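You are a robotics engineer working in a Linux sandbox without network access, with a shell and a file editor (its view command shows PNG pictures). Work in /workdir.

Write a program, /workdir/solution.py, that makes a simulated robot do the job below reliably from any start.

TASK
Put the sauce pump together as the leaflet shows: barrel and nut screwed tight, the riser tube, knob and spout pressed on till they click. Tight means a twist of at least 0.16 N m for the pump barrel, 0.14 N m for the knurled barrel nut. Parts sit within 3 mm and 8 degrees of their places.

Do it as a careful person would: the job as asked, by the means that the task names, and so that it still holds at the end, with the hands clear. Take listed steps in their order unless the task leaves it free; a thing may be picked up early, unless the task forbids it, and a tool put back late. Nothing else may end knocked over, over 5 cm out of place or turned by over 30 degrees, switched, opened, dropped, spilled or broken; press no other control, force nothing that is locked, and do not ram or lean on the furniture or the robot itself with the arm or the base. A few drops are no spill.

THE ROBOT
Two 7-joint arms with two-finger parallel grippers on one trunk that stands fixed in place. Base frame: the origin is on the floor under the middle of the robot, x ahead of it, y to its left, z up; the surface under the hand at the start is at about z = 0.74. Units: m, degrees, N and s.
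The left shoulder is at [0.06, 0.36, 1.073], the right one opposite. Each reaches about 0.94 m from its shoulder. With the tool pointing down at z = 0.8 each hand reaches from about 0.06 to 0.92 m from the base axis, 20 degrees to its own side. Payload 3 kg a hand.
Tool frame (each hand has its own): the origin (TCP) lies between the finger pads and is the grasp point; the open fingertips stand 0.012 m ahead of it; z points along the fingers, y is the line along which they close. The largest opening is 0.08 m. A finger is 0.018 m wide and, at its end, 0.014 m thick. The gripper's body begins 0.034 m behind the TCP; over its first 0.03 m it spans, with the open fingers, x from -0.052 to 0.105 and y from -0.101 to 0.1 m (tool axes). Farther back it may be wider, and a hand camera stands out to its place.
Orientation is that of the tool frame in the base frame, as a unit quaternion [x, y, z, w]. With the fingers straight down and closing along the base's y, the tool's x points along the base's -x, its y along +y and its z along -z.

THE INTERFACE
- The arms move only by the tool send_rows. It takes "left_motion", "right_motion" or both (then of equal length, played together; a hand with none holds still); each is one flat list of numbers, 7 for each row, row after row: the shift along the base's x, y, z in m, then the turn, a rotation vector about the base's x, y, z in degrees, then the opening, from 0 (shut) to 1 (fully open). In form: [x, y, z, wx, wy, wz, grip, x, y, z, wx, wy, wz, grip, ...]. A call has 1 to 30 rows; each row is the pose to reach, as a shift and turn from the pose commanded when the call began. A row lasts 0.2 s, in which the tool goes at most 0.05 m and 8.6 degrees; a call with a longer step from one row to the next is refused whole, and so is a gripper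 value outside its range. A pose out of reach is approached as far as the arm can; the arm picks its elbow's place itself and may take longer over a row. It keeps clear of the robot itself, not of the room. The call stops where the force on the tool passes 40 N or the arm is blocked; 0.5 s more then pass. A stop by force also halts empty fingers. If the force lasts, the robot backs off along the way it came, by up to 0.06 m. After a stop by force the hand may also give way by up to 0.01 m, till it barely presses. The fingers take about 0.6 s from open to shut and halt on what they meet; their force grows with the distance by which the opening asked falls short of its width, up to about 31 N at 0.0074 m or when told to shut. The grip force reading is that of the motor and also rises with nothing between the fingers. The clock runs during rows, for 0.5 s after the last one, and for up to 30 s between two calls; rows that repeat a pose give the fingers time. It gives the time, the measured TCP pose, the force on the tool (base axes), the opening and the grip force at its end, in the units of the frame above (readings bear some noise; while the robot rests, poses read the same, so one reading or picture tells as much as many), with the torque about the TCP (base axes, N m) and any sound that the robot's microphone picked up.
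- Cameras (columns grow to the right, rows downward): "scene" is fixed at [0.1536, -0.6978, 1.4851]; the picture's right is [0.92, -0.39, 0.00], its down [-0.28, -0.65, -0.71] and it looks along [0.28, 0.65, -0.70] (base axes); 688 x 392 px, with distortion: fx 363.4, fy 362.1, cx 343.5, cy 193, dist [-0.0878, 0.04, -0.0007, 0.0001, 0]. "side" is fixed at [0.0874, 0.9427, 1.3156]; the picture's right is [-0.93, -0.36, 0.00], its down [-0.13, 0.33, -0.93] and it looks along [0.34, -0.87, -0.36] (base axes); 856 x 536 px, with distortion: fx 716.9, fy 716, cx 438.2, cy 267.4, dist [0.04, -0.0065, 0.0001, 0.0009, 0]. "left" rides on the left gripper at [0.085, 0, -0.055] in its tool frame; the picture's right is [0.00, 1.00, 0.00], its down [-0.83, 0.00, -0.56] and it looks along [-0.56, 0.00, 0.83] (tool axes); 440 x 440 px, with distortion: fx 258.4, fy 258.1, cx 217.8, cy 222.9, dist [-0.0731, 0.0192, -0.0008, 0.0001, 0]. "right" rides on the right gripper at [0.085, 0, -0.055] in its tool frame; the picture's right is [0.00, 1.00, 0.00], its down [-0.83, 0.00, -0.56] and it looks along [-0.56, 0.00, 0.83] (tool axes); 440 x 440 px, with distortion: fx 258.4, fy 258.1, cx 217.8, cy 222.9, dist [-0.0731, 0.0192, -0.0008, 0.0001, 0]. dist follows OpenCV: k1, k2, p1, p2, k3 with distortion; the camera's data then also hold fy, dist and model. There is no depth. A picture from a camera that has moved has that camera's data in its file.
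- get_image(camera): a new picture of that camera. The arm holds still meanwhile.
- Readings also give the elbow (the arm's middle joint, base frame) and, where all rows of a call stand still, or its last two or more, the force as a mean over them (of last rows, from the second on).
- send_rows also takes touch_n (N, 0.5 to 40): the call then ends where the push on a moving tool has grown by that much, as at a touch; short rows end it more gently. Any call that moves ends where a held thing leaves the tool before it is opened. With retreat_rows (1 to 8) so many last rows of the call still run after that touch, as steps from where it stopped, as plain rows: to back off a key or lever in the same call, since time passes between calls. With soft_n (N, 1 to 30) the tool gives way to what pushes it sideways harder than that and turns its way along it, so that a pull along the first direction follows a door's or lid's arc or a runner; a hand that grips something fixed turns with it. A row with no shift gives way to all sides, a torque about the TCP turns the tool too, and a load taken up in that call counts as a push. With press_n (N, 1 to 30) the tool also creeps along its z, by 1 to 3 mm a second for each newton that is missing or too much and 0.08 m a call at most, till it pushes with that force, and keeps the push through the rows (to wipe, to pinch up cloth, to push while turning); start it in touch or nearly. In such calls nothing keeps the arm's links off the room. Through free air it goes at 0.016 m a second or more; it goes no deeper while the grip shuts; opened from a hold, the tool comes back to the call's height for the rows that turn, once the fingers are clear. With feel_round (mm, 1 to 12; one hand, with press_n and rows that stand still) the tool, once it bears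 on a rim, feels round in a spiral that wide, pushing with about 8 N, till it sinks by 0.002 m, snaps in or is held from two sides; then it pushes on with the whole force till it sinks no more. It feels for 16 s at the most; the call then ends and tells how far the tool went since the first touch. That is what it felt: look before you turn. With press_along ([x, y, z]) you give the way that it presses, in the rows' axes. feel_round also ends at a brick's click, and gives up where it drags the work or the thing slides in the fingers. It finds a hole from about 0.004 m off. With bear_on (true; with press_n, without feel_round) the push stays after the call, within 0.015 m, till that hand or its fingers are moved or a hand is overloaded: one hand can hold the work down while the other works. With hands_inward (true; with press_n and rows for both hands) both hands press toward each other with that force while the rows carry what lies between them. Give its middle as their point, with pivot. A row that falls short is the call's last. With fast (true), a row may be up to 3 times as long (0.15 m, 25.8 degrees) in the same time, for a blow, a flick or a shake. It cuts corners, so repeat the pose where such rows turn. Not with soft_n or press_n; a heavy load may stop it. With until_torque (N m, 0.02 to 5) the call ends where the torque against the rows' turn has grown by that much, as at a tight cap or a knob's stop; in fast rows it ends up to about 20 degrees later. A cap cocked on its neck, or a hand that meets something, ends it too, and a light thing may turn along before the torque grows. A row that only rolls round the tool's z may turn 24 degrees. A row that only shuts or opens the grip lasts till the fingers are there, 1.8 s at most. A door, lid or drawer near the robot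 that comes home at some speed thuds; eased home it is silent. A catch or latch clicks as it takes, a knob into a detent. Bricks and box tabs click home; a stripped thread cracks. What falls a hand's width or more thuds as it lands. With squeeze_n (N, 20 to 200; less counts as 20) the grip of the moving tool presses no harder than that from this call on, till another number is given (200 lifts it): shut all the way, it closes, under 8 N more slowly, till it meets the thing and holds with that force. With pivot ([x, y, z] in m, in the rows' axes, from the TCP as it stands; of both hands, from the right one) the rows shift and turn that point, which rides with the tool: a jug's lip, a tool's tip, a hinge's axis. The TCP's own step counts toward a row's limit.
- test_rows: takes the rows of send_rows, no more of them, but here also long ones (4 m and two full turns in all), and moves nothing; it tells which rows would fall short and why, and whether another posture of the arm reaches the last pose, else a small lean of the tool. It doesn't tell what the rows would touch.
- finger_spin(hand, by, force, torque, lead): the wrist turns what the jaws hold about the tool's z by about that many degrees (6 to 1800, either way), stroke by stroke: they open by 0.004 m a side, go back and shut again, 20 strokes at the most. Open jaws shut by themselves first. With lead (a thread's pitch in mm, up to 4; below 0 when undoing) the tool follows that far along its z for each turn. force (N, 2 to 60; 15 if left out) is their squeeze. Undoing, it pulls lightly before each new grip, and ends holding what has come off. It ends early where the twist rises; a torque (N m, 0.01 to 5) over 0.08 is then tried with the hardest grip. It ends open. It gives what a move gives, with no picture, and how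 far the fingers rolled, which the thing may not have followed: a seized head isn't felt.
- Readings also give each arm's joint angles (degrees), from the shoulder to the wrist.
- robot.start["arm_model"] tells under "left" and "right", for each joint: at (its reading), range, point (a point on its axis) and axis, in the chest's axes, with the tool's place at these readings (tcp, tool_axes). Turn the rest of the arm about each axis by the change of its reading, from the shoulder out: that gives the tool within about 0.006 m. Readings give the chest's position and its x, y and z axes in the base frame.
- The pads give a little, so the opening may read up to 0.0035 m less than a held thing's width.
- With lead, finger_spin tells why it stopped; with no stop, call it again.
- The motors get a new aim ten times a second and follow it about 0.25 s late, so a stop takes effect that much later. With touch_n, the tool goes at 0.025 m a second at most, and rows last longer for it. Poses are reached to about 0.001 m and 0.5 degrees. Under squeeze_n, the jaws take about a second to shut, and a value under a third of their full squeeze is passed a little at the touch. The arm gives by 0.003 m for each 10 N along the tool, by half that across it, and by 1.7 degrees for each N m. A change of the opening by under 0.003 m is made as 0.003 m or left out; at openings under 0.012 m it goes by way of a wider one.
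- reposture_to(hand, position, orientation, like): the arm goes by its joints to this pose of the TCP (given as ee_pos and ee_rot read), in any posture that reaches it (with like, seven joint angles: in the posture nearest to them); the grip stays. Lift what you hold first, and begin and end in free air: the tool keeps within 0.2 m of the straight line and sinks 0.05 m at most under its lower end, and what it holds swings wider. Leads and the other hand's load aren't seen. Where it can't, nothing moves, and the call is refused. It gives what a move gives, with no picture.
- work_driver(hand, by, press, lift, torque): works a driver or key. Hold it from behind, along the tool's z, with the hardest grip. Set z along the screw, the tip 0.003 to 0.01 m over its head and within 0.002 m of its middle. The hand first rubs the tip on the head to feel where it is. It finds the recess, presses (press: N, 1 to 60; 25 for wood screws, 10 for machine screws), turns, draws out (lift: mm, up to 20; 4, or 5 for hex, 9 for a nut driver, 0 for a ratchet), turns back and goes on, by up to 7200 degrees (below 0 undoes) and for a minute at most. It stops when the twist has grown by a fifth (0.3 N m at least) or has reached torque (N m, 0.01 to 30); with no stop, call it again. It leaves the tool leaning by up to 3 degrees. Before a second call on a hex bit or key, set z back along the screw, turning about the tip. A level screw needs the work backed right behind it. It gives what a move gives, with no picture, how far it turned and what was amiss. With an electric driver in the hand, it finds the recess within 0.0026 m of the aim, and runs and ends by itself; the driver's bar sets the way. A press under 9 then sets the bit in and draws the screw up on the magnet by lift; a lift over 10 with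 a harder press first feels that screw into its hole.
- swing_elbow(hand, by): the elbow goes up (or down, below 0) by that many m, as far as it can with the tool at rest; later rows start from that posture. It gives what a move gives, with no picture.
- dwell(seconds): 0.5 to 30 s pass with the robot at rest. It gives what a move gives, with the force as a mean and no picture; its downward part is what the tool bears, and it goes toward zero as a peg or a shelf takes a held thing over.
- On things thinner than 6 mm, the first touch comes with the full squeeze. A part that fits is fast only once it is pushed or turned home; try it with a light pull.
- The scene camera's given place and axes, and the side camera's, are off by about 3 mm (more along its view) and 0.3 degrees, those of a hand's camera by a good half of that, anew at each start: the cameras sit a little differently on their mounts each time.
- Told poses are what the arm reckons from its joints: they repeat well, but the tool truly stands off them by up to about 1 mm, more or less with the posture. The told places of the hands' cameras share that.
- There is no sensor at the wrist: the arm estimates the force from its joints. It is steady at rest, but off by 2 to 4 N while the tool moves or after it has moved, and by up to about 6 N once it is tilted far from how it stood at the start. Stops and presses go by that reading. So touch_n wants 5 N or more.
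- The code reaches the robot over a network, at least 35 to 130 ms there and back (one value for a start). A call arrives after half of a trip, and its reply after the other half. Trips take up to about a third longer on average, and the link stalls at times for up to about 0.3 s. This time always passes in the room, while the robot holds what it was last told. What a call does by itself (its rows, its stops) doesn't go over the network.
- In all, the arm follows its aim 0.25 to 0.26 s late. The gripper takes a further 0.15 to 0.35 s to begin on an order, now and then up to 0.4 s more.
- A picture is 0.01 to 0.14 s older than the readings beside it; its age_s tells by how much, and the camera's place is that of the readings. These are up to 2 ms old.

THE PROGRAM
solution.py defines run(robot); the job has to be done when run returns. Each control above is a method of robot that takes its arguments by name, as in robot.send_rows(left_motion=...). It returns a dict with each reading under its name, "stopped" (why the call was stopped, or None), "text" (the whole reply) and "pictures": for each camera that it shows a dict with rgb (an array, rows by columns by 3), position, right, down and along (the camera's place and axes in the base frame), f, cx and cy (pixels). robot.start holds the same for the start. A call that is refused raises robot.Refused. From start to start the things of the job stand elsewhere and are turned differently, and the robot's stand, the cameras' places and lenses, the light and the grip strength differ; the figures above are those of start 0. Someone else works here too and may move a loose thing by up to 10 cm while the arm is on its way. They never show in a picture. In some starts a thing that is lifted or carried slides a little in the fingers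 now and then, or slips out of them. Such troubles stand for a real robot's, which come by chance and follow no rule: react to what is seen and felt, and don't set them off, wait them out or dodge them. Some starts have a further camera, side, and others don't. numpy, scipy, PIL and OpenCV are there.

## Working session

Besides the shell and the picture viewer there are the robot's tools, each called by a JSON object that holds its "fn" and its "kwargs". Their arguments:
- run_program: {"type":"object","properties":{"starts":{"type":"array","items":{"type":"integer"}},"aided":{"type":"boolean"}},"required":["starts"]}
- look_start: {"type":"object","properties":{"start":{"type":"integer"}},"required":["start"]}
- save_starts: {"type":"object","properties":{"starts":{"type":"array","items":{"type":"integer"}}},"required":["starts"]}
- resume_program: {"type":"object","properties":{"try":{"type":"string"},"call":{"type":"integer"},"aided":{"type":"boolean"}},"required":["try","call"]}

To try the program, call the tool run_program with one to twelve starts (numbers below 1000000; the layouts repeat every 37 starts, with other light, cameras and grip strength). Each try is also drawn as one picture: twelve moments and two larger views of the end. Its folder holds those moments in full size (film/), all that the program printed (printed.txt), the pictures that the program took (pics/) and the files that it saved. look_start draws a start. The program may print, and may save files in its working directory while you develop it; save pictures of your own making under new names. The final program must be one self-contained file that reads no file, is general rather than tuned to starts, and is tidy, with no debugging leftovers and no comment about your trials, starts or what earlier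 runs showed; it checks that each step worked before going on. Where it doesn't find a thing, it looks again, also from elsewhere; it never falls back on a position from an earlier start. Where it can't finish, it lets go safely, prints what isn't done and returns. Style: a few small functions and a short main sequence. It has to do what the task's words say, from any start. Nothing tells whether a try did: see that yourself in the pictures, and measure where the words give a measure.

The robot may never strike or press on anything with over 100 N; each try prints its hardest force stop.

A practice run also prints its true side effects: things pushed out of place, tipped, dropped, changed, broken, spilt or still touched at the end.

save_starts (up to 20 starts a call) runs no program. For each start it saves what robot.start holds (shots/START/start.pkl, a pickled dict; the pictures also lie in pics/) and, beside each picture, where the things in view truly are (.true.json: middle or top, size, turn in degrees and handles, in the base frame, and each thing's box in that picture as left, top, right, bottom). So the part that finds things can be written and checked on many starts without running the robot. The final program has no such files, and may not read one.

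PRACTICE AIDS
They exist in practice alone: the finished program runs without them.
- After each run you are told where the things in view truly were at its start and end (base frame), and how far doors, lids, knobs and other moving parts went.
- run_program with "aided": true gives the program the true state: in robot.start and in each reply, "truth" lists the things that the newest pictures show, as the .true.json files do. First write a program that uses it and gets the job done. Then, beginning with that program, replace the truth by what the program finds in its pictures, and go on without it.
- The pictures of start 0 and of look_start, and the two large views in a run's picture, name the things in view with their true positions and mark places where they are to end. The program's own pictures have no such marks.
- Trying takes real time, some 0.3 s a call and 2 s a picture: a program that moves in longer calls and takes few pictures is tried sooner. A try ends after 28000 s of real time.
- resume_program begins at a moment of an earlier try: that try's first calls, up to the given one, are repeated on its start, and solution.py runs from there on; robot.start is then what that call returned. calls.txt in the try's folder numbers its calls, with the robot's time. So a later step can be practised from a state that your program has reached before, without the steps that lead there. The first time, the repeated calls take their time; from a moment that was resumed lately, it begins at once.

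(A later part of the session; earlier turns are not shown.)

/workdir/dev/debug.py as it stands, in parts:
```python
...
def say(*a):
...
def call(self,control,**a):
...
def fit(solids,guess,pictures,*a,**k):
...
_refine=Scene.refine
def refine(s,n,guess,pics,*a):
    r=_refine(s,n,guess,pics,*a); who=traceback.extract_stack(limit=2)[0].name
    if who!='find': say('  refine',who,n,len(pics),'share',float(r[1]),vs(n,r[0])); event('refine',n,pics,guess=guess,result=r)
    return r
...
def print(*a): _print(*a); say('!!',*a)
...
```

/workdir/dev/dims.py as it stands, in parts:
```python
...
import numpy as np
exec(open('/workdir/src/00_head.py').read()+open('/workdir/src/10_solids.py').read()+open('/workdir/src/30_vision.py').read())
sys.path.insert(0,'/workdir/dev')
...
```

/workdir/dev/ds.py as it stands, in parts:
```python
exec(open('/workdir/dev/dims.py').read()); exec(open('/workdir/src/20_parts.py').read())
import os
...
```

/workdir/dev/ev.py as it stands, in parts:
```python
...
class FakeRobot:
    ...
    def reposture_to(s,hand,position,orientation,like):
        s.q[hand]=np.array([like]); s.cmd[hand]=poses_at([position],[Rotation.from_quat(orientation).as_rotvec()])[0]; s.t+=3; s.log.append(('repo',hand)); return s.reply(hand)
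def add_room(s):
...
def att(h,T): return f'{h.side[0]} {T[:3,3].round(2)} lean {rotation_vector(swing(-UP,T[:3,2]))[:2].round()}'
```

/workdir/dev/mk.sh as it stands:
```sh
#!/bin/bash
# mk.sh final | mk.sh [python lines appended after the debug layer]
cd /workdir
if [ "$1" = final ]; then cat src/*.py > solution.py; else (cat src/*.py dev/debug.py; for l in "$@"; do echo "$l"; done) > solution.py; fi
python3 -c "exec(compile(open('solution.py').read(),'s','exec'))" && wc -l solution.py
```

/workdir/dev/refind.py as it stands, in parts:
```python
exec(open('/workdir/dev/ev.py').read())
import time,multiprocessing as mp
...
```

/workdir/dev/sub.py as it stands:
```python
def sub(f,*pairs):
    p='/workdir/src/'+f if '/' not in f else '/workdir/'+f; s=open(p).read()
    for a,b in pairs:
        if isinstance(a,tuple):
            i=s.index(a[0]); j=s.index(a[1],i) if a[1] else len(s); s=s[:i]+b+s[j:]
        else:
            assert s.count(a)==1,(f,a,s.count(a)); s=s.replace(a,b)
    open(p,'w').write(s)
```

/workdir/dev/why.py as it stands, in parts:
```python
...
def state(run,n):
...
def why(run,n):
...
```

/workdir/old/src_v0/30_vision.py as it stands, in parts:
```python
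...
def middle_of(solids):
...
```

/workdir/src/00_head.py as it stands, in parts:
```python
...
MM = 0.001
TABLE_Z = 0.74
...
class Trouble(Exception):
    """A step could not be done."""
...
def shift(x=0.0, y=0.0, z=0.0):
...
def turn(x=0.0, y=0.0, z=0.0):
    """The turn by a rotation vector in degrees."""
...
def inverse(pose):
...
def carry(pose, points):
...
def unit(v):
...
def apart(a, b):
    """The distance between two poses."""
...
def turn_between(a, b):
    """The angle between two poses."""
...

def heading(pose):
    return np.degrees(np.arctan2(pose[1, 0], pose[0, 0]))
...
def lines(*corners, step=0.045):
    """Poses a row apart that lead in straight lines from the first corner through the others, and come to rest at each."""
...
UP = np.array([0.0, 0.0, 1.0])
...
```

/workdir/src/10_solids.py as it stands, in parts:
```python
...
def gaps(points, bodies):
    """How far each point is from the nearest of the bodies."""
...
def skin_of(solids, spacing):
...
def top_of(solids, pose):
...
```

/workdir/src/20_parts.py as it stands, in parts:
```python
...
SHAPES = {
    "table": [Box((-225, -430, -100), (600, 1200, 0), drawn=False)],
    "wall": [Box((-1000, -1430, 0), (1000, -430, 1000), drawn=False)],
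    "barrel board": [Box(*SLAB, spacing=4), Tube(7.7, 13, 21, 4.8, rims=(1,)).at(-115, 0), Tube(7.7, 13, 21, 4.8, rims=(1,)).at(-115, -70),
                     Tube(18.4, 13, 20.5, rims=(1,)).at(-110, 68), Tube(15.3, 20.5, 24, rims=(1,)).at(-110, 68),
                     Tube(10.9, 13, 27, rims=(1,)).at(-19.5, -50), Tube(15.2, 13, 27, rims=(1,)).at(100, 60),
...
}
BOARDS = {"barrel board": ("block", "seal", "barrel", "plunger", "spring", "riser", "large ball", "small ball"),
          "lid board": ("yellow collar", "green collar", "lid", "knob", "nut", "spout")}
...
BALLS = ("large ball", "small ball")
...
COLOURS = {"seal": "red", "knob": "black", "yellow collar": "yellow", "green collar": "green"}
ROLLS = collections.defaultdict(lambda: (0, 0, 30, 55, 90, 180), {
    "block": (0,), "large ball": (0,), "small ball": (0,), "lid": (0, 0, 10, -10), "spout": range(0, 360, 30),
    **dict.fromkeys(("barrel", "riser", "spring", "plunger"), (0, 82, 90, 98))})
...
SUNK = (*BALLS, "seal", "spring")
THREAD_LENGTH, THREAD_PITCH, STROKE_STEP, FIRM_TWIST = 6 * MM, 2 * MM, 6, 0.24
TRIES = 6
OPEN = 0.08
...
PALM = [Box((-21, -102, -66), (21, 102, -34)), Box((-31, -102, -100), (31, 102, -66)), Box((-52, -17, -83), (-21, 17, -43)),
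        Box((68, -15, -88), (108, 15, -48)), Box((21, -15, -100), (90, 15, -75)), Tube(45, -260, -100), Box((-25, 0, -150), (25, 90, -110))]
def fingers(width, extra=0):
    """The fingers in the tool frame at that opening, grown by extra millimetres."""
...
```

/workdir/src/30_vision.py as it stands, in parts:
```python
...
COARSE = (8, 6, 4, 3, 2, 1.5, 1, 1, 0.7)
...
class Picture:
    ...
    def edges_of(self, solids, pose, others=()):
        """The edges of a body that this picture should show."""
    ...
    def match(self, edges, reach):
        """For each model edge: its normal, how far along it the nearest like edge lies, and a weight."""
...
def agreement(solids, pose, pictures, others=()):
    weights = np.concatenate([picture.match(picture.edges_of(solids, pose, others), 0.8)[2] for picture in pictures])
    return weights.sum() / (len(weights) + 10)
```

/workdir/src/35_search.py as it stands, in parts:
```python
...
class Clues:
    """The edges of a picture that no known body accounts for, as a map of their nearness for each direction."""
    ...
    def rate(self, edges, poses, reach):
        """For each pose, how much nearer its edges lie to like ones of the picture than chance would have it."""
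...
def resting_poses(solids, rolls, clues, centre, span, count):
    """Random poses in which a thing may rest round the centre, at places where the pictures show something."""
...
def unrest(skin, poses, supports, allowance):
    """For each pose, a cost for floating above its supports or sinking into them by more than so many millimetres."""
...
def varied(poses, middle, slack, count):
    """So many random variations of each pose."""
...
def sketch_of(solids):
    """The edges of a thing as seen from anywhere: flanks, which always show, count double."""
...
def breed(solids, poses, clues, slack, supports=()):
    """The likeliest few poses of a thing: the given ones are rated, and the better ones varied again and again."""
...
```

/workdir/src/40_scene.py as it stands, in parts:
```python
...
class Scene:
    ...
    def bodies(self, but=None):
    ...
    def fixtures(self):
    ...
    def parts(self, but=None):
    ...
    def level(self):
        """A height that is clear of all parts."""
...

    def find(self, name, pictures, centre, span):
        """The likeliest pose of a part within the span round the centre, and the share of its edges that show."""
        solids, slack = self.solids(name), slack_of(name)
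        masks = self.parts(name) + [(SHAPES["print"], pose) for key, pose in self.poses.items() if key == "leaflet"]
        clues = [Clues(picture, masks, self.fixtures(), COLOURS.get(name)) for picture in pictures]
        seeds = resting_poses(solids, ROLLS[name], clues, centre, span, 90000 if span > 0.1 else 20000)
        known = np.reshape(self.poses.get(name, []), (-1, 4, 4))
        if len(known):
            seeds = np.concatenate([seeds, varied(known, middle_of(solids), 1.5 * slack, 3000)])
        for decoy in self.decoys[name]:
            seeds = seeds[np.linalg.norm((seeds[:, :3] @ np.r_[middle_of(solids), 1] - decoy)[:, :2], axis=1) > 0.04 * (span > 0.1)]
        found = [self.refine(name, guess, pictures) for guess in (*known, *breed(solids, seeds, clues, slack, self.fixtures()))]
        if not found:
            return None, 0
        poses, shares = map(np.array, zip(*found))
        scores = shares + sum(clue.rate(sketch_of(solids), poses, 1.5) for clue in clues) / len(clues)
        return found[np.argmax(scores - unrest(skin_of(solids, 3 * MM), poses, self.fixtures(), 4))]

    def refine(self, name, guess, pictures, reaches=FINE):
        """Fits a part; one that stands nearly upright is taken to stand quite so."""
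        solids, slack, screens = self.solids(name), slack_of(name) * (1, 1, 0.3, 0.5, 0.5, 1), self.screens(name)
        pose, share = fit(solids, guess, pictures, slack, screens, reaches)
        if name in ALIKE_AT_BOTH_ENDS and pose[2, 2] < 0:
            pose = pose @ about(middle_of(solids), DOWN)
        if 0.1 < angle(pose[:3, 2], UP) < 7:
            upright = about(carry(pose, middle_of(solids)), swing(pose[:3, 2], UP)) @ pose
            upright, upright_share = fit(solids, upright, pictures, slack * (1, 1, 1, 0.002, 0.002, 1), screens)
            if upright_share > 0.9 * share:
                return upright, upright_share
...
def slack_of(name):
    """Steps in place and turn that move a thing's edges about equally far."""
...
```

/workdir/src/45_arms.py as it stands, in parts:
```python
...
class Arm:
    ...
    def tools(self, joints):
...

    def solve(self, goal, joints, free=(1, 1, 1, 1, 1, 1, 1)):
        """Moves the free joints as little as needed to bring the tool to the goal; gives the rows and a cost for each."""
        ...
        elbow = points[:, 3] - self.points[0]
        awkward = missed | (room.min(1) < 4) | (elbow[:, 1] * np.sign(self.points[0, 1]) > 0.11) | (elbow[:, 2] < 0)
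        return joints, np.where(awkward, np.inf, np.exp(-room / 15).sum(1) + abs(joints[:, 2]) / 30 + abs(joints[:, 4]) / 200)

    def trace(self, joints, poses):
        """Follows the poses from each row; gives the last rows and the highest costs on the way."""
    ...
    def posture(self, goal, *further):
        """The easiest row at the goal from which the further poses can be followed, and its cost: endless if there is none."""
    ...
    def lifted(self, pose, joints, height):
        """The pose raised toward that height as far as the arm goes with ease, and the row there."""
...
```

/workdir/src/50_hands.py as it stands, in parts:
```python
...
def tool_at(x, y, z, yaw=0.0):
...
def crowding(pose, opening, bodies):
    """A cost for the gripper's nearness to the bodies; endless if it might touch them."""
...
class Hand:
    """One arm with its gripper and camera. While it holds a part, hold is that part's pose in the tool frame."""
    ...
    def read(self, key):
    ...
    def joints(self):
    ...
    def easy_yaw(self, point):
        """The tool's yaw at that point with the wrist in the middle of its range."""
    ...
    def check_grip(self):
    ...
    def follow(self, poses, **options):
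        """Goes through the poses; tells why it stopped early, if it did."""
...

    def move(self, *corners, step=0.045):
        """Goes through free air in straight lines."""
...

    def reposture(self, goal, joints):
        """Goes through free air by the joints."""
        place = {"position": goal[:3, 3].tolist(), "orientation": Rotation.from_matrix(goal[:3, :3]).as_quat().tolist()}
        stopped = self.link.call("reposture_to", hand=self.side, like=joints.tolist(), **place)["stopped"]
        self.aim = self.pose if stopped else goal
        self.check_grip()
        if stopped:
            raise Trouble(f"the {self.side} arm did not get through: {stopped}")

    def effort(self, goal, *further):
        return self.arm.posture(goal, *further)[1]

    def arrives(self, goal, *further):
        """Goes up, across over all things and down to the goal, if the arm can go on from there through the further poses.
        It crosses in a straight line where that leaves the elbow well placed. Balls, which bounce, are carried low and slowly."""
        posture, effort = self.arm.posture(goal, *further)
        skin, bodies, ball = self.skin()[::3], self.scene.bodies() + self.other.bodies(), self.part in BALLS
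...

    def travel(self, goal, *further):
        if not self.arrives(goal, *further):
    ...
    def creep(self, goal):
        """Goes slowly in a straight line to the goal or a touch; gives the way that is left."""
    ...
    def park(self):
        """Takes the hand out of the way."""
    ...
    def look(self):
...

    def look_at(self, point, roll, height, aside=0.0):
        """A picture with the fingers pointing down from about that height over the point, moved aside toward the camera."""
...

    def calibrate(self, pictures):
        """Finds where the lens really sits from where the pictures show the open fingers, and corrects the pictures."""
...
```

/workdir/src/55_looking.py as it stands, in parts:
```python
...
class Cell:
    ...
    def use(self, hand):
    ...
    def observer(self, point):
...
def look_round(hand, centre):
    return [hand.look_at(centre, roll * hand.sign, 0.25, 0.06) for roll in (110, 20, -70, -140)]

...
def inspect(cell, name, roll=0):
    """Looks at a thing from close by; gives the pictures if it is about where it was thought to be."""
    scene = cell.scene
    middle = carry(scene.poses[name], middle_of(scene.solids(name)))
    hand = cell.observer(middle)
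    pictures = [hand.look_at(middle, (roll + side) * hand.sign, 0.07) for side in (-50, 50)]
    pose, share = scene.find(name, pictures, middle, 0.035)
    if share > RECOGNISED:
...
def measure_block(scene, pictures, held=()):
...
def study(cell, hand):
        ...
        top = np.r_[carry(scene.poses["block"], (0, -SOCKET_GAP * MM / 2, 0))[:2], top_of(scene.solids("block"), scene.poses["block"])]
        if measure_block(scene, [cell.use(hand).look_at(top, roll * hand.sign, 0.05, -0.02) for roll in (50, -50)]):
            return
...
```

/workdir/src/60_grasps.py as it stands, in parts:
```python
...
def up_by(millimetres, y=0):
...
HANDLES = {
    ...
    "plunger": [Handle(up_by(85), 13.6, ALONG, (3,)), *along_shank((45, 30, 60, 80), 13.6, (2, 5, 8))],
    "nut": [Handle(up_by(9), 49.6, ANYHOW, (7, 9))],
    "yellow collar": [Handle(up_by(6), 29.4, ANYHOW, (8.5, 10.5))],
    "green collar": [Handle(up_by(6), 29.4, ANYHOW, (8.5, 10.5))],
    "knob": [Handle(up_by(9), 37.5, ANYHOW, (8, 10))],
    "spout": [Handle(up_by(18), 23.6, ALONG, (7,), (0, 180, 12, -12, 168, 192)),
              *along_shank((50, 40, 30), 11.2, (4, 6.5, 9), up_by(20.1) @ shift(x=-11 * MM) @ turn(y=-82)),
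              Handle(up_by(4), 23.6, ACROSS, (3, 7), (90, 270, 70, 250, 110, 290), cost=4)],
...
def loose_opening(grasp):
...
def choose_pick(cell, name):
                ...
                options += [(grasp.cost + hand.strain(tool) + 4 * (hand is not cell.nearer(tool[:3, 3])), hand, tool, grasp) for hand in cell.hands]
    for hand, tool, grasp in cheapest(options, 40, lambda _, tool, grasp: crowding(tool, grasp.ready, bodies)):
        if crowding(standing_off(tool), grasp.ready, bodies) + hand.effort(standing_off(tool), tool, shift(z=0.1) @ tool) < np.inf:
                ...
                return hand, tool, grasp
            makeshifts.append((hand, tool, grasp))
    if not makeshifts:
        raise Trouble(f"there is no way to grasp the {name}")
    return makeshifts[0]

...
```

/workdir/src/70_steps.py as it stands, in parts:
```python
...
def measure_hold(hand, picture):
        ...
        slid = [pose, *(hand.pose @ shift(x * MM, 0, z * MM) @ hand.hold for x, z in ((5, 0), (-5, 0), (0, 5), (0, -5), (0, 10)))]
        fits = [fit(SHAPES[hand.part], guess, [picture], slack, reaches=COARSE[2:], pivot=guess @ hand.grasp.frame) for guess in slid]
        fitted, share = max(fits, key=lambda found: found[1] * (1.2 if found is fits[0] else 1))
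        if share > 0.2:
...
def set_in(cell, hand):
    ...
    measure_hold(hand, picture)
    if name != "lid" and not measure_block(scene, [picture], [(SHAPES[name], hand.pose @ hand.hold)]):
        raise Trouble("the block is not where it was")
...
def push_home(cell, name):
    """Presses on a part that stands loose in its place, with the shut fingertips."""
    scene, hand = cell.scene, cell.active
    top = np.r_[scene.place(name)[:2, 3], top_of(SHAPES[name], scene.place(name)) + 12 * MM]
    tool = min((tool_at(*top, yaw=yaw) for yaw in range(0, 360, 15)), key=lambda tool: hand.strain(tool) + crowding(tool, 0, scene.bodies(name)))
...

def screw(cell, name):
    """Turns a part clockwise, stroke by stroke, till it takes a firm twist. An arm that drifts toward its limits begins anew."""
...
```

```bash
cd /workdir && python3 - <<'E'
exec(open('dev/sub.py').read())
sub('45_arms.py',
("        awkward = missed | (room.min(1) < 4) | (elbow[:, 1] * np.sign(self.points[0, 1]) > 0.11) | (elbow[:, 2] < 0)\n",
 "        awkward = missed | (room.min(1) < 4) | (abs(joints[:, 4]) > 125) | (elbow[:, 1] * np.sign(self.points[0, 1]) > 0.11) | (elbow[:, 2] < 0)\n"),
("    def solve(self, goal",'''    def sweep(self, start, end):
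        """The tool's poses, about a row apart, while the joints move evenly from one row to another."""
        poses = self.tools(np.linspace(start[0], end[0], 300))
        rows = np.cumsum([max(apart(a, b) / 0.03, turn_between(a, b) / 6) for a, b in zip(poses, poses[1:])]).astype(int)
        return list(poses[1:][np.diff(rows, append=-1) != 0])

    def solve(self, goal'''))
sub('50_hands.py',
(("    def reposture(self","    def effort"),'''    def reposture(self, goal, joints):
        """Goes through free air by the joints. Where the robot declines, as it does to tip a held part far, rows trace the same way first."""
        place = {"position": goal[:3, 3].tolist(), "orientation": Rotation.from_matrix(goal[:3, :3]).as_quat().tolist()}
        for _ in range(2):
            try:
                stopped = self.link.call("reposture_to", hand=self.side, like=joints[0].tolist(), **place)["stopped"]
            except Trouble:
                self.pass_through(self.arm.sweep(self.joints, joints))
                continue
            self.aim = self.pose if stopped else goal
            self.check_grip()
            if stopped:
                raise Trouble(f"the {self.side} arm did not get through: {stopped}")
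            break

'''),
(("    def move(self","    def reposture"),'''    def pass_through(self, poses):
        stopped = self.follow(poses)
        if stopped:
            raise Trouble(f"the {self.side} hand did not get through: {stopped}")

    def move(self, *corners, step=0.045):
        """Goes through free air in straight lines."""
        self.pass_through(lines(self.aim, *corners, step=step))

'''),
(("    def arrives(self","    def travel"),'''    def clears(self, poses):
        """Whether the gripper and its load keep off everything on that way, and more so far from its ends."""
        skin, steps = self.skin()[::3], np.arange(len(poses))
        room = gaps(np.vstack([carry(pose, skin) for pose in poses]), self.scene.bodies() + self.other.bodies()).reshape(len(poses), -1).min(1)
        return (room > np.minimum(4 + 5 * np.minimum(steps, steps[::-1]), 20) * MM).all()

    def arrives(self, goal, *further):
        """Goes up, across over all things and down to the goal, if the arm can go on from there through the further poses.
        It crosses in a straight line where that leaves the elbow well placed. Balls, which bounce, are carried low and slowly."""
        (posture, effort), ball = self.arm.posture(goal, *further), self.part in BALLS
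        lowest = (TABLE_Z + 0.04 if ball else self.scene.level()) - min((self.skin() @ pose[2, :3]).min() for pose in (self.aim, goal))
        for height in lowest + np.arange(0, 0.2, 0.02) if effort < np.inf else ():
            (first, start), (last, end) = self.arm.lifted(self.aim, self.joints, height), self.arm.lifted(goal, posture, height)
            reached, costs = self.arm.trace(start, lines(first, last))
            straight = costs[0] < np.inf and abs(reached - end).max() < 20
            if self.clears([first, *(lines(first, last, step=0.03)[:-1] if straight else self.arm.sweep(start, end))]):
                if not straight:
                    self.move(first)
                    self.reposture(last, end)
                self.move(*[first] * bool(straight), last, goal, step=0.012 if ball else 0.045)
                return True
        return False

'''),
(("    def look_at(self","    def calibrate"),'''    def views(self, point, rolls, height, aside=0.0):
        """Pictures from about that height over the point, with the fingers pointing down and moved aside toward the camera:
        one for each roll that the arm can take."""
        self.opening, inward = self.opening if self.part else OPEN, unit((self.shoulder - point) * (1, 1, 0))
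        offsets = [nearer * inward + higher * UP for nearer in (0, 0.04, -0.04, 0.08, -0.08, 0.15) for higher in np.arange(0, 0.2, 0.015)]
        for roll in rolls:
            for place in point + height * UP + sorted(offsets, key=lambda offset: np.linalg.norm(offset * (2, 2, 1))):
                pose = tool_at(*place, yaw=self.easy_yaw(place) + roll * self.sign) @ shift(x=aside)
                if gaps(carry(pose, self.skin()), self.scene.bodies()).min() > 20 * MM and self.arrives(pose):
                    yield self.look()
                    break

'''))
sub('55_looking.py',
("    return [hand.look_at(centre, roll * hand.sign, 0.25, 0.06) for roll in (110, 20, -70, -140)]","    return list(hand.views(centre, (110, 20, -70, -140), 0.25, 0.06))"),
("""    hand = cell.observer(middle)
    pictures = [hand.look_at(middle, (roll + side) * hand.sign, 0.07) for side in (-50, 50)]
""","""    pictures = list(cell.observer(middle).views(middle, (roll - 50, roll + 50), 0.07))
"""),
("[cell.use(hand).look_at(top, roll * hand.sign, 0.05, -0.02) for roll in (50, -50)]","list(cell.use(hand).views(top, (50, -50), 0.05, -0.02))"),
(("    scene, hand = cell.scene, cell.active\n    for roll in (0, 90","        measure_block(scene, [picture]"),'''    scene = cell.scene
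    top = np.r_[scene.place(name)[:2, 3], top_of(SHAPES[name], scene.place(name))]
    for picture in cell.active.views(top, (0, 90, -90), 0.06, -0.07 if name in SUNK else 0):
'''))
sub('30_vision.py',("    weights = np.concatenate([picture.match(picture.edges_of(solids, pose, others), 0.8)[2] for picture in pictures])\n    return weights.sum() / (len(weights) + 10)",
"    weights = [picture.match(picture.edges_of(solids, pose, others), 0.8)[2] for picture in pictures]\n    return sum(map(sum, weights)) / (sum(map(len, weights)) + 10)"))
sub('20_parts.py',('BOARDS = {','SPOUT_PIPE = shift(-11 * MM, 0, 20.1 * MM) @ turn(y=-82)\nBOARDS = {'))
sub('60_grasps.py',("up_by(20.1) @ shift(x=-11 * MM) @ turn(y=-82)","SPOUT_PIPE"),
("cheapest(options, 40, lambda _, tool, grasp","cheapest(options, 200, lambda _, tool, grasp"),
("            makeshifts.append((hand, tool, grasp))\n","            makeshifts.append((hand, tool, grasp))\n            if len(makeshifts) > 20:\n                break\n"))
sub('40_scene.py',
(("    def find(self","    def refine"),'''    def find(self, name, pictures, centre, span):
        """The likeliest pose of a part within the span round the centre, and the share of its edges that show."""
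        solids, slack = self.solids(name), slack_of(name)
        masks = self.parts(name) + [(SHAPES["print"], pose) for key, pose in self.poses.items() if key == "leaflet"]
        clues = [Clues(picture, masks, self.fixtures(), COLOURS.get(name)) for picture in pictures]
        if len(clues) < 2:
            return None, 0
        seeds = resting_poses(solids, ROLLS[name], clues, centre, span, 90000 if span > 0.1 else 20000)
        known = np.reshape(self.poses.get(name, []), (-1, 4, 4))
        if len(known):
            seeds = np.concatenate([seeds, varied(known, middle_of(solids), 1.5 * slack, 3000)])
        for decoy in self.decoys[name]:
            seeds = seeds[np.linalg.norm((seeds[:, :3] @ np.r_[middle_of(solids), 1] - decoy)[:, :2], axis=1) > 0.04 * (span > 0.1)]
        pose, share = self.likeliest(name, [*known, *breed(solids, seeds, clues, slack, self.fixtures())], clues)
        for rolls in [(-60, -40, -20, 20, 40, 60, 180), (-20, -10, 10, 20)] * (name == "spout" and share > 0):
            pose, share = self.likeliest(name, spun(pose, SPOUT_PIPE, (0, *rolls)), clues)
        return pose, share

    def likeliest(self, name, guesses, clues):
        """Fits each guess, and gives the one that agrees best with the pictures and with resting on something."""
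        solids, found = self.solids(name), [self.refine(name, guess, [clue.picture for clue in clues]) for guess in guesses]
        if not found:
            return None, 0
        poses, shares = map(np.array, zip(*found))
        scores = shares + sum(clue.rate(sketch_of(solids), poses, 1.5) for clue in clues) / len(clues)
        return found[np.argmax(scores - unrest(skin_of(solids, 3 * MM), poses, self.fixtures(), 4))]

'''))
sub('00_head.py',("def heading(pose)",'''def spun(pose, frame, angles):
    """The pose, turned by each of the angles about the z axis of a frame in it."""
    return [pose @ frame @ turn(z=degrees) @ inverse(frame) for degrees in angles]


def heading(pose)'''))
sub('70_steps.py',
("        fits = [fit(SHAPES[hand.part], guess, [picture], slack, reaches=COARSE[2:], pivot=guess @ hand.grasp.frame) for guess in slid]\n",
"        slid += spun(pose, hand.grasp.frame, (-24, -12, 12, 24)) * (hand.part == \"spout\")\n        fits = [fit(SHAPES[hand.part], guess, [picture], slack, reaches=COARSE[2:], pivot=guess @ hand.grasp.frame) for guess in slid]\n"),
(("def screw(",None),'''def is_tight(twists):
    """One reading of the twist has to be far over what is asked; two in a row may be less so."""
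    return twists[-1] > 0.26 or min(twists[-2:]) > 0.18


def screw(cell, name):
    """Turns a part clockwise, stroke by stroke, till it is tight. An arm that drifts toward its limits begins anew."""
    degrees_left, twists, opening = 1.8 * 360 * THREAD_LENGTH / THREAD_PITCH, [0], (HANDLES[name][0].width + 9) * MM
    while not is_tight(twists):
        if degrees_left < 0:
            raise Trouble(f"the {name} did not get tight")
        hand, stroke = choose_stroke(cell, name, opening)
        cell.use(hand).opening = opening
        hand.travel(*strokes_ahead(stroke))
        if hand.creep(stroke[0]) > 3 * MM:
            raise Trouble(f"something is in the way at the {name}")
        while not is_tight(twists) and degrees_left >= 0:
            twists.append(turn_once(hand, stroke, opening, cell.scene.place(name)[:3, 3]))
            degrees_left -= STROKE_STEP * (len(stroke) - 3)
            if hand.arm.trace(hand.joints, stroke + stroke[::-1])[1][0] == np.inf:
                break
        hand.move(standing_off(hand.aim))
'''))
sub('20_parts.py',("THREAD_LENGTH, THREAD_PITCH, STROKE_STEP, FIRM_TWIST = 6 * MM, 2 * MM, 6, 0.24","THREAD_LENGTH, THREAD_PITCH, STROKE_STEP = 6 * MM, 2 * MM, 6"))
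sub('dev/debug.py',("    if who!='find': say('  refine'","    if who not in('find','likeliest','<listcomp>'): say('  refine'"))
sub('dev/ev.py',("s.q[hand]=np.array([like])","s.q[hand]=np.array([like]).reshape(1,7)"))
E
grep -n "look_at" src/*.py dev/*.py | head; python3 dev/refind.py "e['name']=='spout'" 025_start0 027_start5 027_start10 027_start17 030_start8 030_start28 030_start4 2>&1 | tail -30
```

```text
multiprocessing.pool.RemoteTraceback: 
"""
Traceback (most recent call last):
  File "/workdir/dev/refind.py", line 11, in one
    P,sh=s.find(e['name'],pics,e['centre'],e['span'])
         ~~~~~~^^^^^^^^^^^^^^^^^^^^^^^^^^^^^^^^^^^^^^
  File "src", line 774, in find
TypeError: can't multiply sequence by non-int of type 'numpy.bool'
"""

The above exception was the direct cause of the following exception:

Traceback (most recent call last):
  File "/workdir/dev/refind.py", line 15, in <module>
    with mp.Pool(2) as p: res=p.map(one,jobs,1)
                              ~~~~~^^^^^^^^^^^^
TypeError: can't multiply sequence by non-int of type 'numpy.bool'
```

```bash
cd /workdir && python3 - <<'E'
exec(open('dev/sub.py').read())
sub('40_scene.py',('''        for rolls in [(-60, -40, -20, 20, 40, 60, 180), (-20, -10, 10, 20)] * (name == "spout" and share > 0):
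            pose, share = self.likeliest(name, spun(pose, SPOUT_PIPE, (0, *rolls)), clues)
''','''        if name == "spout" and share:
            for rolls in (range(0, 360, 30), range(-20, 21, 10)):
                pose, share = self.likeliest(name, spun(pose, SPOUT_PIPE, rolls), clues)
'''))
E
cat dev/refind.py; python3 dev/refind.py "e['name']=='spout'" 025_start0 027_start5 027_start10 027_start17 030_start8 030_start28 030_start4 2>&1 | tail -30
```

```text
exec(open('/workdir/dev/ev.py').read())
import time,multiprocessing as mp
def err(n,P,truth):
    l=[t for t in truth if t['name']==TN[n]]
    if P is None or not l: return 999
    c=carry(P,middle_of(SHAPES[n])); t=min(l,key=lambda t:np.linalg.norm(c-t['centre']))
    a=angle(P[:3,2],UP)
    return np.linalg.norm(c-t['centre'])*1000+(0 if n in BALLS else max(0,min(abs(a-t['tilt']),abs(180-a-t['tilt']) if n in ALIKE_AT_BOTH_ENDS else 999)-5))
def one(job):
    run,i=job; e=events(run)[i]; s=scene_of(e); pics=[pic(run,t) for t in e['pics']]; t=time.time()
    P,sh=s.find(e['name'],pics,e['centre'],e['span'])
    return run,e['n'],e['name'],e['span'],err(e['name'],e['result'][0],e['truth']),e['result'][1],err(e['name'],P,e['truth']),sh,time.time()-t
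if __name__=='__main__':
    cond=eval('lambda e:'+sys.argv[1]); jobs=[(r,i) for r in sys.argv[2:] for i,e in enumerate(events(r)) if e['kind']=='find' and cond(e)]
    with mp.Pool(2) as p: res=p.map(one,jobs,1)
    for r in res:
        if r[4]>5 or r[6]>5 or r[7]<0.3: print('%s %d %s %.2f old %.1f/%.2f new %.1f/%.2f %.1fs'%r)
    print(len(res),'median err',np.median([r[6] for r in res]).round(1),'time',np.mean([r[8] for r in res]).round(1))
027_start10 34 spout 0.33 old 14.2/0.34 new 10.9/0.39 4.7s
030_start8 22 spout 0.33 old 30.4/0.34 new 1.0/0.43 4.9s
030_start8 444 spout 0.04 old 20.3/0.33 new 1.1/0.56 2.4s
030_start28 22 spout 0.33 old 10.7/0.36 new 9.7/0.36 5.1s
030_start4 22 spout 0.33 old 1.7/0.33 new 13.9/0.26 4.9s
22 median err 1.8 time 3.2
```

```bash
cd /workdir && time python3 dev/plan.py q $(cd runs; ls -d 025_* 027_*) 2>&1 | tail -60
```

```text
025_start0 t=272

025_start1 t=298
  spout r [ 0.5  -0.46  0.77] lean [4. 2.] c9.1 w11 !!!! the spout can't be handed over as it is held repo 0 6.5s []
025_start2 t=253

025_start3 t=288

027_start10 t=297

027_start11 t=282

027_start12 t=280

027_start17 t=269

027_start28 t=276

027_start3 t=267

027_start4 t=272

027_start5 t=277

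027_start6 t=268

027_start7 t=267
  green collar  !!!! there is no way to grasp the green collar repo 0 7.5s []
027_start8 t=286
  plunger l [0.33 0.35 0.83] lean [ 2. 15.] c1.5 w14 repo 0 0.9s [('l', [3, -13, 1, 170, -2, 37, -3], 0)]
027_start9 t=282

real	5m47.598s
user	11m15.750s
sys	0m0.436s
```

```bash
cd /workdir && cat dev/why.py; python3 dev/why.py "027_start7:green collar" 2>&1 | tail -30
```

```text
exec(open('/workdir/dev/ev.py').read())
Hand.check_grip=lambda h:None
def state(run,n):
    f=sorted(glob.glob(f'/workdir/runs/{run}/state_*.pkl'),key=lambda f:int(f.split('_')[-1][:-4]))[0]
    c=cell_of(pickle.load(open(f,'rb'))); s=c.scene
    for e in events(run):
        if e['kind']=='find' and e['span']<0.1 and e['result'][1]>0.36 and e['name'] not in ('barrel',) and apart(e['result'][0],s.poses.get(e['name'],np.eye(4)))<0.02: s.poses[e['name']]=e['result'][0]
    for m in PLACES:
        if m==n: break
        s.mounted[m]=inverse(s.poses['block'])@s.place(m); s.poses.pop(m,None)
    return c
def why(run,n):
    c=state(run,n); s=c.scene; P=s.poses[n]; print('==',run,n,P[:3,3].round(3),'axis',P[:3,2].round(2),'x',P[:3,0].round(2))
    try: h,T,g=choose_pick(c,n); print('  ok',att(h,T),g.cost,g.width); return
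    except Trouble: pass
    rows=[]
    for g in grasps_of(n,P):
        T=P@g.pose
        if angle(T[:3,2],-UP)<50:
            tips={k:gaps(carry(T,finger_skin(round(g.ready/MM))),[(s.solids(k),p)]).min()/MM-1 for k,p in s.poses.items() if k!=n}
            palm={k:gaps(carry(T,PALM_SKIN),[(s.solids(k),p)]).min()/MM-2.5 for k,p in s.poses.items() if k!=n}
            a,b=min(tips,key=tips.get),min(palm,key=palm.get); rows.append((min(tips[a],palm[b]),a,tips[a],b,palm[b],g,T))
    rows.sort(key=lambda r:-r[0]); print('  free:',sum(r[0]>0 for r in rows),'of',len(rows))
    for m,a,ta,b,pb,g,T in rows[:4]:
        print(f'   tips {a} {ta:.1f} palm {b} {pb:.1f} cost {g.cost:.1f} w {g.width*1000:.0f}',att(c.hands[0],T)[2:],'reach',[h.reaches(standing_off(T),T) for h in c.hands],'standoff',crowding(standing_off(T),g.ready,s.bodies(n))<np.inf,
              'onward',[len(settings(h,n,g,inverse(g.pose)) if g.final else meetings(h,h.other,n,g,inverse(g.pose))) for h in c.hands])
if __name__=='__main__':
    for a in sys.argv[1:]: why(*a.split(':'))
== 027_start7 green collar [ 0.37  -0.38   0.737] axis [0. 0. 1.] x [ 0.96 -0.27 -0.  ]
  free: 44 of 672
Traceback (most recent call last):
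  File "/workdir/dev/why.py", line 28, in <module>
    for a in sys.argv[1:]: why(*a.split(':'))
                           ~~~^^^^^^^^^^^^^^^
  File "/workdir/dev/why.py", line 25, in why
    print(f'   tips {a} {ta:.1f} palm {b} {pb:.1f} cost {g.cost:.1f} w {g.width*1000:.0f}',att(c.hands[0],T)[2:],'reach',[h.reaches(standing_off(T),T) for h in c.hands],'standoff',crowding(standing_off(T),g.ready,s.bodies(n))<np.inf,
                                                                                                                          ^^^^^^^^^
AttributeError: 'Hand' object has no attribute 'reaches'
```

```bash
cd /workdir && python3 - <<'E'
exec(open('dev/sub.py').read())
sub('dev/why.py',(("    for m,a,ta,b,pb,g,T in rows[:4]:","if __name__"),'''    seen=[]
    for m,a,ta,b,pb,g,T in rows[:60]:
        if any(turn_between(T,t)<10 for t in seen): continue
        seen.append(T); q=[h.arm.solve(T,h.arm.SEEDS[4:5],free=(1,1,0,1,1,1,1))[0] for h in c.hands]
        print(f'   tips {a} {ta:.1f} palm {b} {pb:.1f} cost {g.cost:.1f} w {g.width*1000:.0f}',att(c.hands[0],T)[2:],'effort',[round(h.effort(standing_off(T),T,shift(z=.1)@T),1) for h in c.hands],[(x[0].round().astype(int).tolist(),round(1000*apart(h.arm.tools(x)[0],T))) for h,x in zip(c.hands,q)])
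'''))
E
python3 dev/why.py "027_start7:green collar" 2>&1 | tail -30; grep -o 'portion collar middle [^;]*' runs/027_start7/printed.txt | head -2;  grep 'green collar' runs/027_start7/log.txt | head
```

```text
== 027_start7 green collar [ 0.37  -0.38   0.737] axis [0. 0. 1.] x [ 0.96 -0.27 -0.  ]
  free: 44 of 672
   tips table 2.1 palm spout 16.1 cost 2.2 w 29 [ 0.37 -0.38  0.75] lean [-0.  0.] effort [np.float64(inf), np.float64(inf)] [([67, 86, 0, 23, 0, 70, 33], 3), ([11, 19, 0, 161, 64, 0, -18], 0)]
   tips table 2.1 palm spout 16.1 cost 2.2 w 29 [ 0.37 -0.38  0.75] lean [-0.  0.] effort [np.float64(inf), np.float64(inf)] [([82, 80, 0, 43, 114, -33, 42], 48), ([-4, 17, 0, 167, -2, -5, -148], 0)]
   tips table 2.1 palm spout 19.9 cost 2.2 w 29 [ 0.37 -0.38  0.75] lean [-0.  0.] effort [np.float64(inf), np.float64(inf)] [([67, 83, 0, 30, 0, 67, 48], 3), ([11, 19, 0, 161, 64, 0, -33], 0)]
   tips table 2.1 palm spout 20.4 cost 2.2 w 29 [ 0.37 -0.38  0.75] lean [-0.  0.] effort [np.float64(inf), np.float64(inf)] [([84, 74, 0, 41, 114, -33, 55], 135), ([-3, 29, 0, 136, 164, -15, 17], 37)]
   tips table 2.1 palm spout 19.8 cost 2.2 w 29 [ 0.37 -0.38  0.75] lean [-0.  0.] effort [np.float64(inf), np.float64(inf)] [([67, 86, 0, 24, 0, 70, 63], 3), ([11, 19, 0, 161, 63, 0, -47], 0)]
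   tips table 2.1 palm spout 23.5 cost 2.2 w 29 [ 0.37 -0.38  0.75] lean [-0.  0.] effort [np.float64(inf), np.float64(inf)] [([84, 89, 0, 20, 114, -33, 55], 108), ([-3, 29, 0, 136, 164, -15, 2], 37)]
   tips table 2.1 palm spout 19.5 cost 2.2 w 29 [ 0.37 -0.38  0.75] lean [-0.  0.] effort [np.float64(inf), np.float64(inf)] [([67, 83, 0, 30, 0, 67, -87], 3), ([12, 19, 0, 160, 69, 0, 98], 1)]
   tips table 2.1 palm spout 19.5 cost 2.2 w 29 [ 0.37 -0.38  0.75] lean [-0.  0.] effort [np.float64(inf), np.float64(inf)] [([97, 64, 0, 71, 117, -28, -35], 242), ([11, 19, 0, 161, 64, 0, -79], 0)]
   tips table 2.1 palm spout 23.9 cost 2.2 w 29 [ 0.37 -0.38  0.75] lean [-0.  0.] effort [np.float64(inf), np.float64(inf)] [([84, 99, 0, 20, 114, -33, 55], 83), ([-3, 29, 0, 136, 164, -15, -13], 37)]
   tips table 2.1 palm spout 19.9 cost 2.2 w 29 [ 0.37 -0.38  0.75] lean [-0.  0.] effort [np.float64(inf), np.float64(inf)] [([67, 86, 0, 24, 0, 70, 78], 3), ([11, 19, 0, 161, 64, 0, -63], 0)]
   tips lid board 1.9 palm spout 15.5 cost 2.2 w 29 [ 0.37 -0.38  0.75] lean [-0.  0.] effort [np.float64(inf), np.float64(inf)] [([67, 83, 0, 30, 0, 67, -72], 3), ([11, 19, 0, 161, 67, 0, 84], 0)]
   tips lid board 1.9 palm spout 15.5 cost 2.2 w 29 [ 0.37 -0.38  0.75] lean [-0.  0.] effort [np.float64(inf), np.float64(inf)] [([97, 73, 0, 70, 114, -33, -42], 246), ([11, 19, 0, 161, 64, 0, -93], 0)]
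   tips table -0.1 palm lid board 27.2 cost 3.7 w 29 [ 0.37 -0.38  0.75] lean [ -9. -12.] effort [np.float64(0.4), np.float64(inf)] [([75, 74, 0, 39, 145, -9, -112], 116), ([9, 25, 0, 171, 21, -29, 23], 1)]
   tips table -0.1 palm lid board 27.2 cost 3.7 w 29 [ 0.37 -0.38  0.75] lean [ -9. -12.] effort [np.float64(0.4), np.float64(inf)] [([73, 74, 0, 51, 161, -33, 52], 117), ([9, 25, 0, 171, 22, -29, -157], 1)]
   tips table -0.1 palm table 27.5 cost 3.7 w 29 [ 0.37 -0.38  0.75] lean [ -5. -14.] effort [np.float64(0.5), np.float64(inf)] [([82, 75, 0, 42, 114, -30, -99], 105), ([3, 26, 0, 172, 11, -32, 13], 0)]
   tips table -0.1 palm table 27.5 cost 3.7 w 29 [ 0.37 -0.38  0.75] lean [ -5. -14.] effort [np.float64(0.5), np.float64(inf)] [([83, 95, 0, 20, 114, -33, 55], 40), ([-10, 21, 0, 147, 164, 4, -19], 58)]
   tips table -0.1 palm spout 4.6 cost 3.7 w 29 [ 0.37 -0.38  0.75] lean [ 9. 12.] effort [np.float64(inf), np.float64(1.2)] [([65, 74, 0, 48, 8, 72, 28], 75), ([-3, 17, 0, 159, 25, 19, 7], 0)]
   tips table -0.1 palm spout 4.6 cost 3.7 w 29 [ 0.37 -0.38  0.75] lean [ 9. 12.] effort [np.float64(inf), np.float64(1.3)] [([50, 94, 0, 26, 164, -33, 10], 322), ([-3, 17, 0, 159, 25, 19, -173], 0)]
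   tips table -0.1 palm table 27.5 cost 3.7 w 29 [ 0.37 -0.38  0.75] lean [ -1. -15.] effort [np.float64(0.7), np.float64(inf)] [([83, 74, 0, 38, 114, -33, -87], 149), ([-4, 21, 0, 148, 164, 4, -179], 20)]
   tips table -0.1 palm table 27.5 cost 3.7 w 29 [ 0.37 -0.38  0.75] lean [ -1. -15.] effort [np.float64(0.5), np.float64(inf)] [([74, 99, 0, 20, 128, -33, 55], 124), ([-4, 21, 0, 148, 164, 4, 1], 20)]
   tips table -0.1 palm spout 7.8 cost 3.7 w 29 [ 0.37 -0.38  0.75] lean [ 5. 14.] effort [np.float64(inf), np.float64(1.0)] [([65, 72, 0, 46, 11, 67, 40], 36), ([-3, 17, 0, 159, 13, 19, 4], 0)]
   tips table -0.1 palm spout 7.8 cost 3.7 w 29 [ 0.37 -0.38  0.75] lean [ 5. 14.] effort [np.float64(inf), np.float64(1.2)] [([84, 99, 0, 20, 114, -33, 16], 86), ([-3, 17, 0, 159, 13, 19, -176], 0)]
[34 38s 148r]  find green collar 0.33 share 0.69 err [-1.  -0.2 -3. ] tilt 0.0/0
[81 160s 381r] !! Stopped: the large ball is not in its place after 6 tries. Not done: large ball, small ball, seal, barrel, riser, lid, spring, plunger, nut, yellow collar, green collar, knob, spout
```

```bash
cd /workdir && python3 - <<'E'
exec(open('dev/sub.py').read())
sub('60_grasps.py',('"yellow collar": [Handle(up_by(6), 29.4, ANYHOW, (8.5, 10.5))]','"yellow collar": [Handle(up_by(6), 29.4, ANYHOW, (8.5, 10.5, 12.5))]'),('"green collar": [Handle(up_by(6), 29.4, ANYHOW, (8.5, 10.5))]','"green collar": [Handle(up_by(6), 29.4, ANYHOW, (8.5, 10.5, 12.5))]'),("ANYHOW, (7, 9))]","ANYHOW, (7, 9, 11))]"))
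E
cat > /tmp/a.py <<'E'
exec(open('dev/why.py').read().split("if __name__")[0])
why('027_start7','green collar')
c=state('025_start1','spout'); s=c.scene; n='spout'; print(s.poses[n].round(3), s.poses['wall'][:3,3])
for h in c.hands: h.park()
h,tool,g=choose_pick(c,n); h.opening=g.ready; c.use(h).travel(standing_off(tool),tool); h.move(tool)
h.part,h.grasp,h.hold,h.opening=n,g,inverse(g.pose),g.shut; del s.poses[n]; h.move(shift(z=0.05)@h.aim)
o=Hand.clears
def cl(self,poses):
    skin=self.skin()[::3]
    room=gaps(np.vstack([carry(pose, skin) for pose in poses]), self.scene.bodies() + self.other.bodies()).reshape(len(poses), -1).min(1)
    print((room*1000).round().astype(int)); return o(self,poses)
Hand.clears=cl
for pose,grasp in itertools.islice(meetings(h,n,g,h.hold),2): print(att(h,pose),h.arrives(pose,standing_off(pose,.08)))
E
python3 /tmp/a.py
```

```text
== 027_start7 green collar [ 0.37  -0.38   0.737] axis [0. 0. 1.] x [ 0.96 -0.27 -0.  ]
  ok r [ 0.37 -0.38  0.76] lean [ 1. 15.] 2.833333333333333 0.0294
[[ 0.511 -0.057  0.858  0.503]
 [-0.856  0.06   0.514 -0.516]
 [-0.081 -0.997 -0.018  0.753]
 [ 0.     0.     0.     1.   ]] [ 0.55558851 -0.37530133  0.739078  ]
```

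```bash
cd /workdir && cat > /tmp/a.py <<'E'
exec(open('dev/why.py').read().split("if __name__")[0])
c=state('025_start1','spout'); s=c.scene; n='spout'; print(s.poses['block'].round(3))
for h in c.hands: h.park()
h,tool,g=choose_pick(c,n); print(att(h,tool),g.cost); hold=inverse(g.pose)
giving=[(PALM + fingers(g.ready), np.eye(4))]
for grasp in grasps_of(n,hold):
    if grasp.cost<1.6:
        T=setting_in(n,s.place(n),inverse(grasp.pose)); k=h.other
        print(round(grasp.cost,1),round(crowding(hold@grasp.pose,grasp.ready,giving),1),len(list(settings(k,n,grasp,inverse(grasp.pose)))),att(k,T),round(crowding(T,max(loose_opening(grasp),grasp.width),s.bodies(n)),1),k.arm.posture(T)[0].round())
E
python3 /tmp/a.py
```

```text
[[ 0.997  0.079  0.     0.542]
 [-0.079  0.997  0.    -0.123]
 [-0.    -0.     1.     0.739]
 [ 0.     0.     0.     1.   ]]
r [ 0.5  -0.46  0.77] lean [4. 2.] 9.066666666666666
0.0 inf 1 l [ 0.54 -0.19  0.92] lean [-0.  0.] 3.8 [[49. 41.  0. 81.  0. 58. 45.]]
1.5 inf 1 l [ 0.54 -0.19  0.92] lean [-0.  0.] 3.8 [[49. 41.  0. 81.  0. 58. 45.]]
1.5 inf 1 l [ 0.54 -0.19  0.92] lean [ -1. -15.] 4.9 [[ 51.  36.   0.  93. -16.  42.  57.]]
1.5 inf 1 l [ 0.54 -0.19  0.92] lean [ 1. 15.] 4.9 [[46. 51.  0. 62. 10. 78. 39.]]
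0.0 inf 1 l [ 0.54 -0.19  0.92] lean [-0.  0.] 3.8 [[  49.   41.    0.   81.    0.   58. -135.]]
1.5 inf 1 l [ 0.54 -0.19  0.92] lean [-0.  0.] 3.8 [[  49.   41.    0.   81.    0.   58. -135.]]
1.5 inf 1 l [ 0.54 -0.19  0.92] lean [ 1. 15.] 4.9 [[  46.   51.    0.   63.   10.   78. -141.]]
1.5 inf 1 l [ 0.54 -0.19  0.92] lean [ -1. -15.] 4.9 [[  51.   36.    0.   93.  -16.   42. -123.]]
0.0 inf 1 l [ 0.54 -0.19  0.92] lean [-0.  0.] 3.6 [[49. 41.  0. 81.  0. 58. 57.]]
1.5 inf 1 l [ 0.54 -0.19  0.92] lean [-0.  0.] 3.6 [[49. 41.  0. 81.  0. 58. 57.]]
1.5 inf 1 l [ 0.54 -0.19  0.92] lean [  2. -15.] 2.8 [[ 51.  37.   0.  90. -18.  47.  70.]]
1.5 0.5 0 l [ 0.54 -0.19  0.92] lean [-2. 15.] inf [[46. 48.  0. 67. 12. 74. 49.]]
0.0 inf 1 l [ 0.54 -0.19  0.92] lean [-0.  0.] 3.6 [[49. 41.  0. 81.  0. 58. 33.]]
1.5 inf 1 l [ 0.54 -0.19  0.92] lean [-0.  0.] 3.6 [[49. 41.  0. 81.  0. 58. 33.]]
1.5 inf 0 l [ 0.54 -0.19  0.92] lean [ -4. -14.] inf [[ 50.  35.   0.  95. -13.  38.  43.]]
1.5 inf 1 l [ 0.54 -0.19  0.92] lean [ 4. 14.] 2.8 [[47. 53.  0. 58.  8. 82. 29.]]
0.0 inf 1 l [ 0.54 -0.19  0.92] lean [-0.  0.] 3.6 [[  49.   41.    0.   81.    0.   58. -147.]]
1.5 inf 1 l [ 0.54 -0.19  0.92] lean [-0.  0.] 3.6 [[  49.   41.    0.   81.    0.   58. -147.]]
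1.5 inf 1 l [ 0.54 -0.19  0.92] lean [ 4. 14.] 2.8 [[  47.   53.    0.   58.    8.   82. -151.]]
1.5 inf 0 l [ 0.54 -0.19  0.92] lean [ -4. -14.] inf [[  50.   35.    0.   95.  -13.   38. -137.]]
0.0 inf 1 l [ 0.54 -0.19  0.92] lean [-0.  0.] 3.6 [[  49.   41.    0.   81.    0.   58. -123.]]
1.5 inf 1 l [ 0.54 -0.19  0.92] lean [-0.  0.] 3.6 [[  49.   41.    0.   81.    0.   58. -123.]]
1.5 0.5 0 l [ 0.54 -0.19  0.92] lean [-2. 15.] inf [[  46.   48.    0.   67.   12.   74. -131.]]
1.5 inf 1 l [ 0.54 -0.19  0.92] lean [  2. -15.] 2.8 [[  51.   37.    0.   90.  -18.   47. -110.]]
```

```bash
cd /workdir && python3 - <<'E'
exec(open('dev/sub.py').read())
sub('60_grasps.py',("            if len(makeshifts) > 20:\n                break\n",""),("cheapest(options, 200,","cheapest(options, 150,"))
E
time python3 dev/plan.py v 025_start1 030_start4; dev/mk.sh
```

```text
025_start1 t=298
  large ball l [0.44 0.06 0.78] lean [0. 0.] c0.0 w22 repo 0 1.6s []
  small ball l [ 0.44 -0.01  0.77] lean [0. 0.] c0.0 w16 repo 0 1.5s []
  seal l [0.44 0.13 0.78] lean [ 0. -0.] c0.0 w3 repo 0 1.8s []
  barrel l [0.66 0.12 0.84] lean [0. 0.] c0.0 w40 stroke r [ 0.54 -0.12  0.87] lean [-0.  0.] 36 [[  37.   17.  -11.  130.    6.   33. -153.]] [[  36.   17.  -10.  130.    5.   33. -153.]] repo 1 6.0s []
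  riser l [0.66 0.01 0.86] lean [-0. -0.] c0.0 w22 repo 1 0.9s []
  lid r [ 0.66 -0.38  0.78] lean [ 0. -0.] c0.0 w70 repo 1 0.3s []
  spring l [0.35 0.15 0.76] lean [0. 1.] c8.3 w32 meet l [0.58 0.   1.01] lean [-45. -12.] r [ 0.57 -0.03  1.03] lean [ 45. -12.] repo 3 5.8s []
  plunger l [0.45 0.2  0.83] lean [0. 0.] c0.0 w14 repo 2 0.8s []
  nut r [ 0.55 -0.31  0.77] lean [0. 0.] c1.3 w50 stroke r [ 0.54 -0.12  0.87] lean [-29. -33.] 24 [[ 21.  18.  15. 131. -74.  49. -44.]] [[ 22.  18.  14. 131. -74.  49. -44.]] repo 1 5.9s []
  yellow collar r [ 0.39 -0.38  0.76] lean [ 1. 17.] c7.5 w29 meet r [0.58 0.   1.04] lean [54. -4.] l [0.58 0.01 1.04] lean [-54.  -4.] repo 1 7.2s []
  green collar r [ 0.53 -0.38  0.77] lean [-0.  0.] c1.3 w29 repo 1 3.8s []
  knob r [ 0.43 -0.31  0.77] lean [0. 0.] c0.7 w38 repo 0 2.1s []
  spout r [ 0.5  -0.46  0.77] lean [4. 2.] c9.1 w11 !!!! the spout can't be handed over as it is held repo 0 6.5s []
030_start4 t=272
  large ball l [0.54 0.16 0.78] lean [0. 0.] c0.0 w22 repo 0 1.6s []
  small ball l [0.54 0.09 0.77] lean [-0.  0.] c0.0 w16 repo 0 1.6s []
  seal l [0.54 0.23 0.78] lean [0. 0.] c0.0 w3 repo 0 1.7s []
  barrel l [0.75 0.22 0.84] lean [-0. -0.] c0.0 w40 stroke r [ 0.63 -0.04  0.87] lean [ 0. -0.] 36 [[  31.   33.   -2.  103.    1.   44. -149.]] [[  31.   33.   -2.  103.    1.   44. -149.]] repo 0 8.6s []
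  riser l [0.8  0.13 0.79] lean [-21. -25.] c12.0 w4 meet l [0.58 0.   1.  ] lean [-45.  -0.] r [ 0.58 -0.04  1.  ] lean [45. -0.] repo 3 3.6s []
  lid r [ 0.75 -0.27  0.78] lean [-0.  0.] c0.0 w70 repo 0 0.2s []
  spring l [0.6  0.14 0.8 ] lean [-0.  0.] c0.0 w32 repo 1 1.4s []
  plunger l [0.68 0.15 0.84] lean [-0.  0.] c0.0 w14 repo 0 0.7s []
  nut r [ 0.62 -0.21  0.77] lean [-0.  0.] c1.3 w50 stroke r [ 0.63 -0.04  0.88] lean [ -2. -44.] 18 [[ 40.  29. -13. 115. -94.  17. -58.]] [[ 45.  29. -17. 115. -93.  15. -58.]] repo 0 10.6s []
  yellow collar r [ 0.49 -0.28  0.77] lean [ -8. -13.] c4.3 w29 repo 2 4.4s []
  green collar r [ 0.66 -0.3   0.77] lean [-0.  0.] c1.3 w29 repo 0 4.6s []
  knob r [ 0.53 -0.2   0.77] lean [ 0. -0.] c0.7 w38 repo 0 2.7s []
  spout r [ 0.53 -0.38  0.77] lean [ 7. 10.] c8.7 w11 meet r [0.58 0.   1.05] lean [ 49. -13.] l [0.64 0.02 1.07] lean [-49. -13.] repo 0 3.0s []
1803 solution.py
real	0m45.046s
user	1m28.441s
sys	0m0.150s
```

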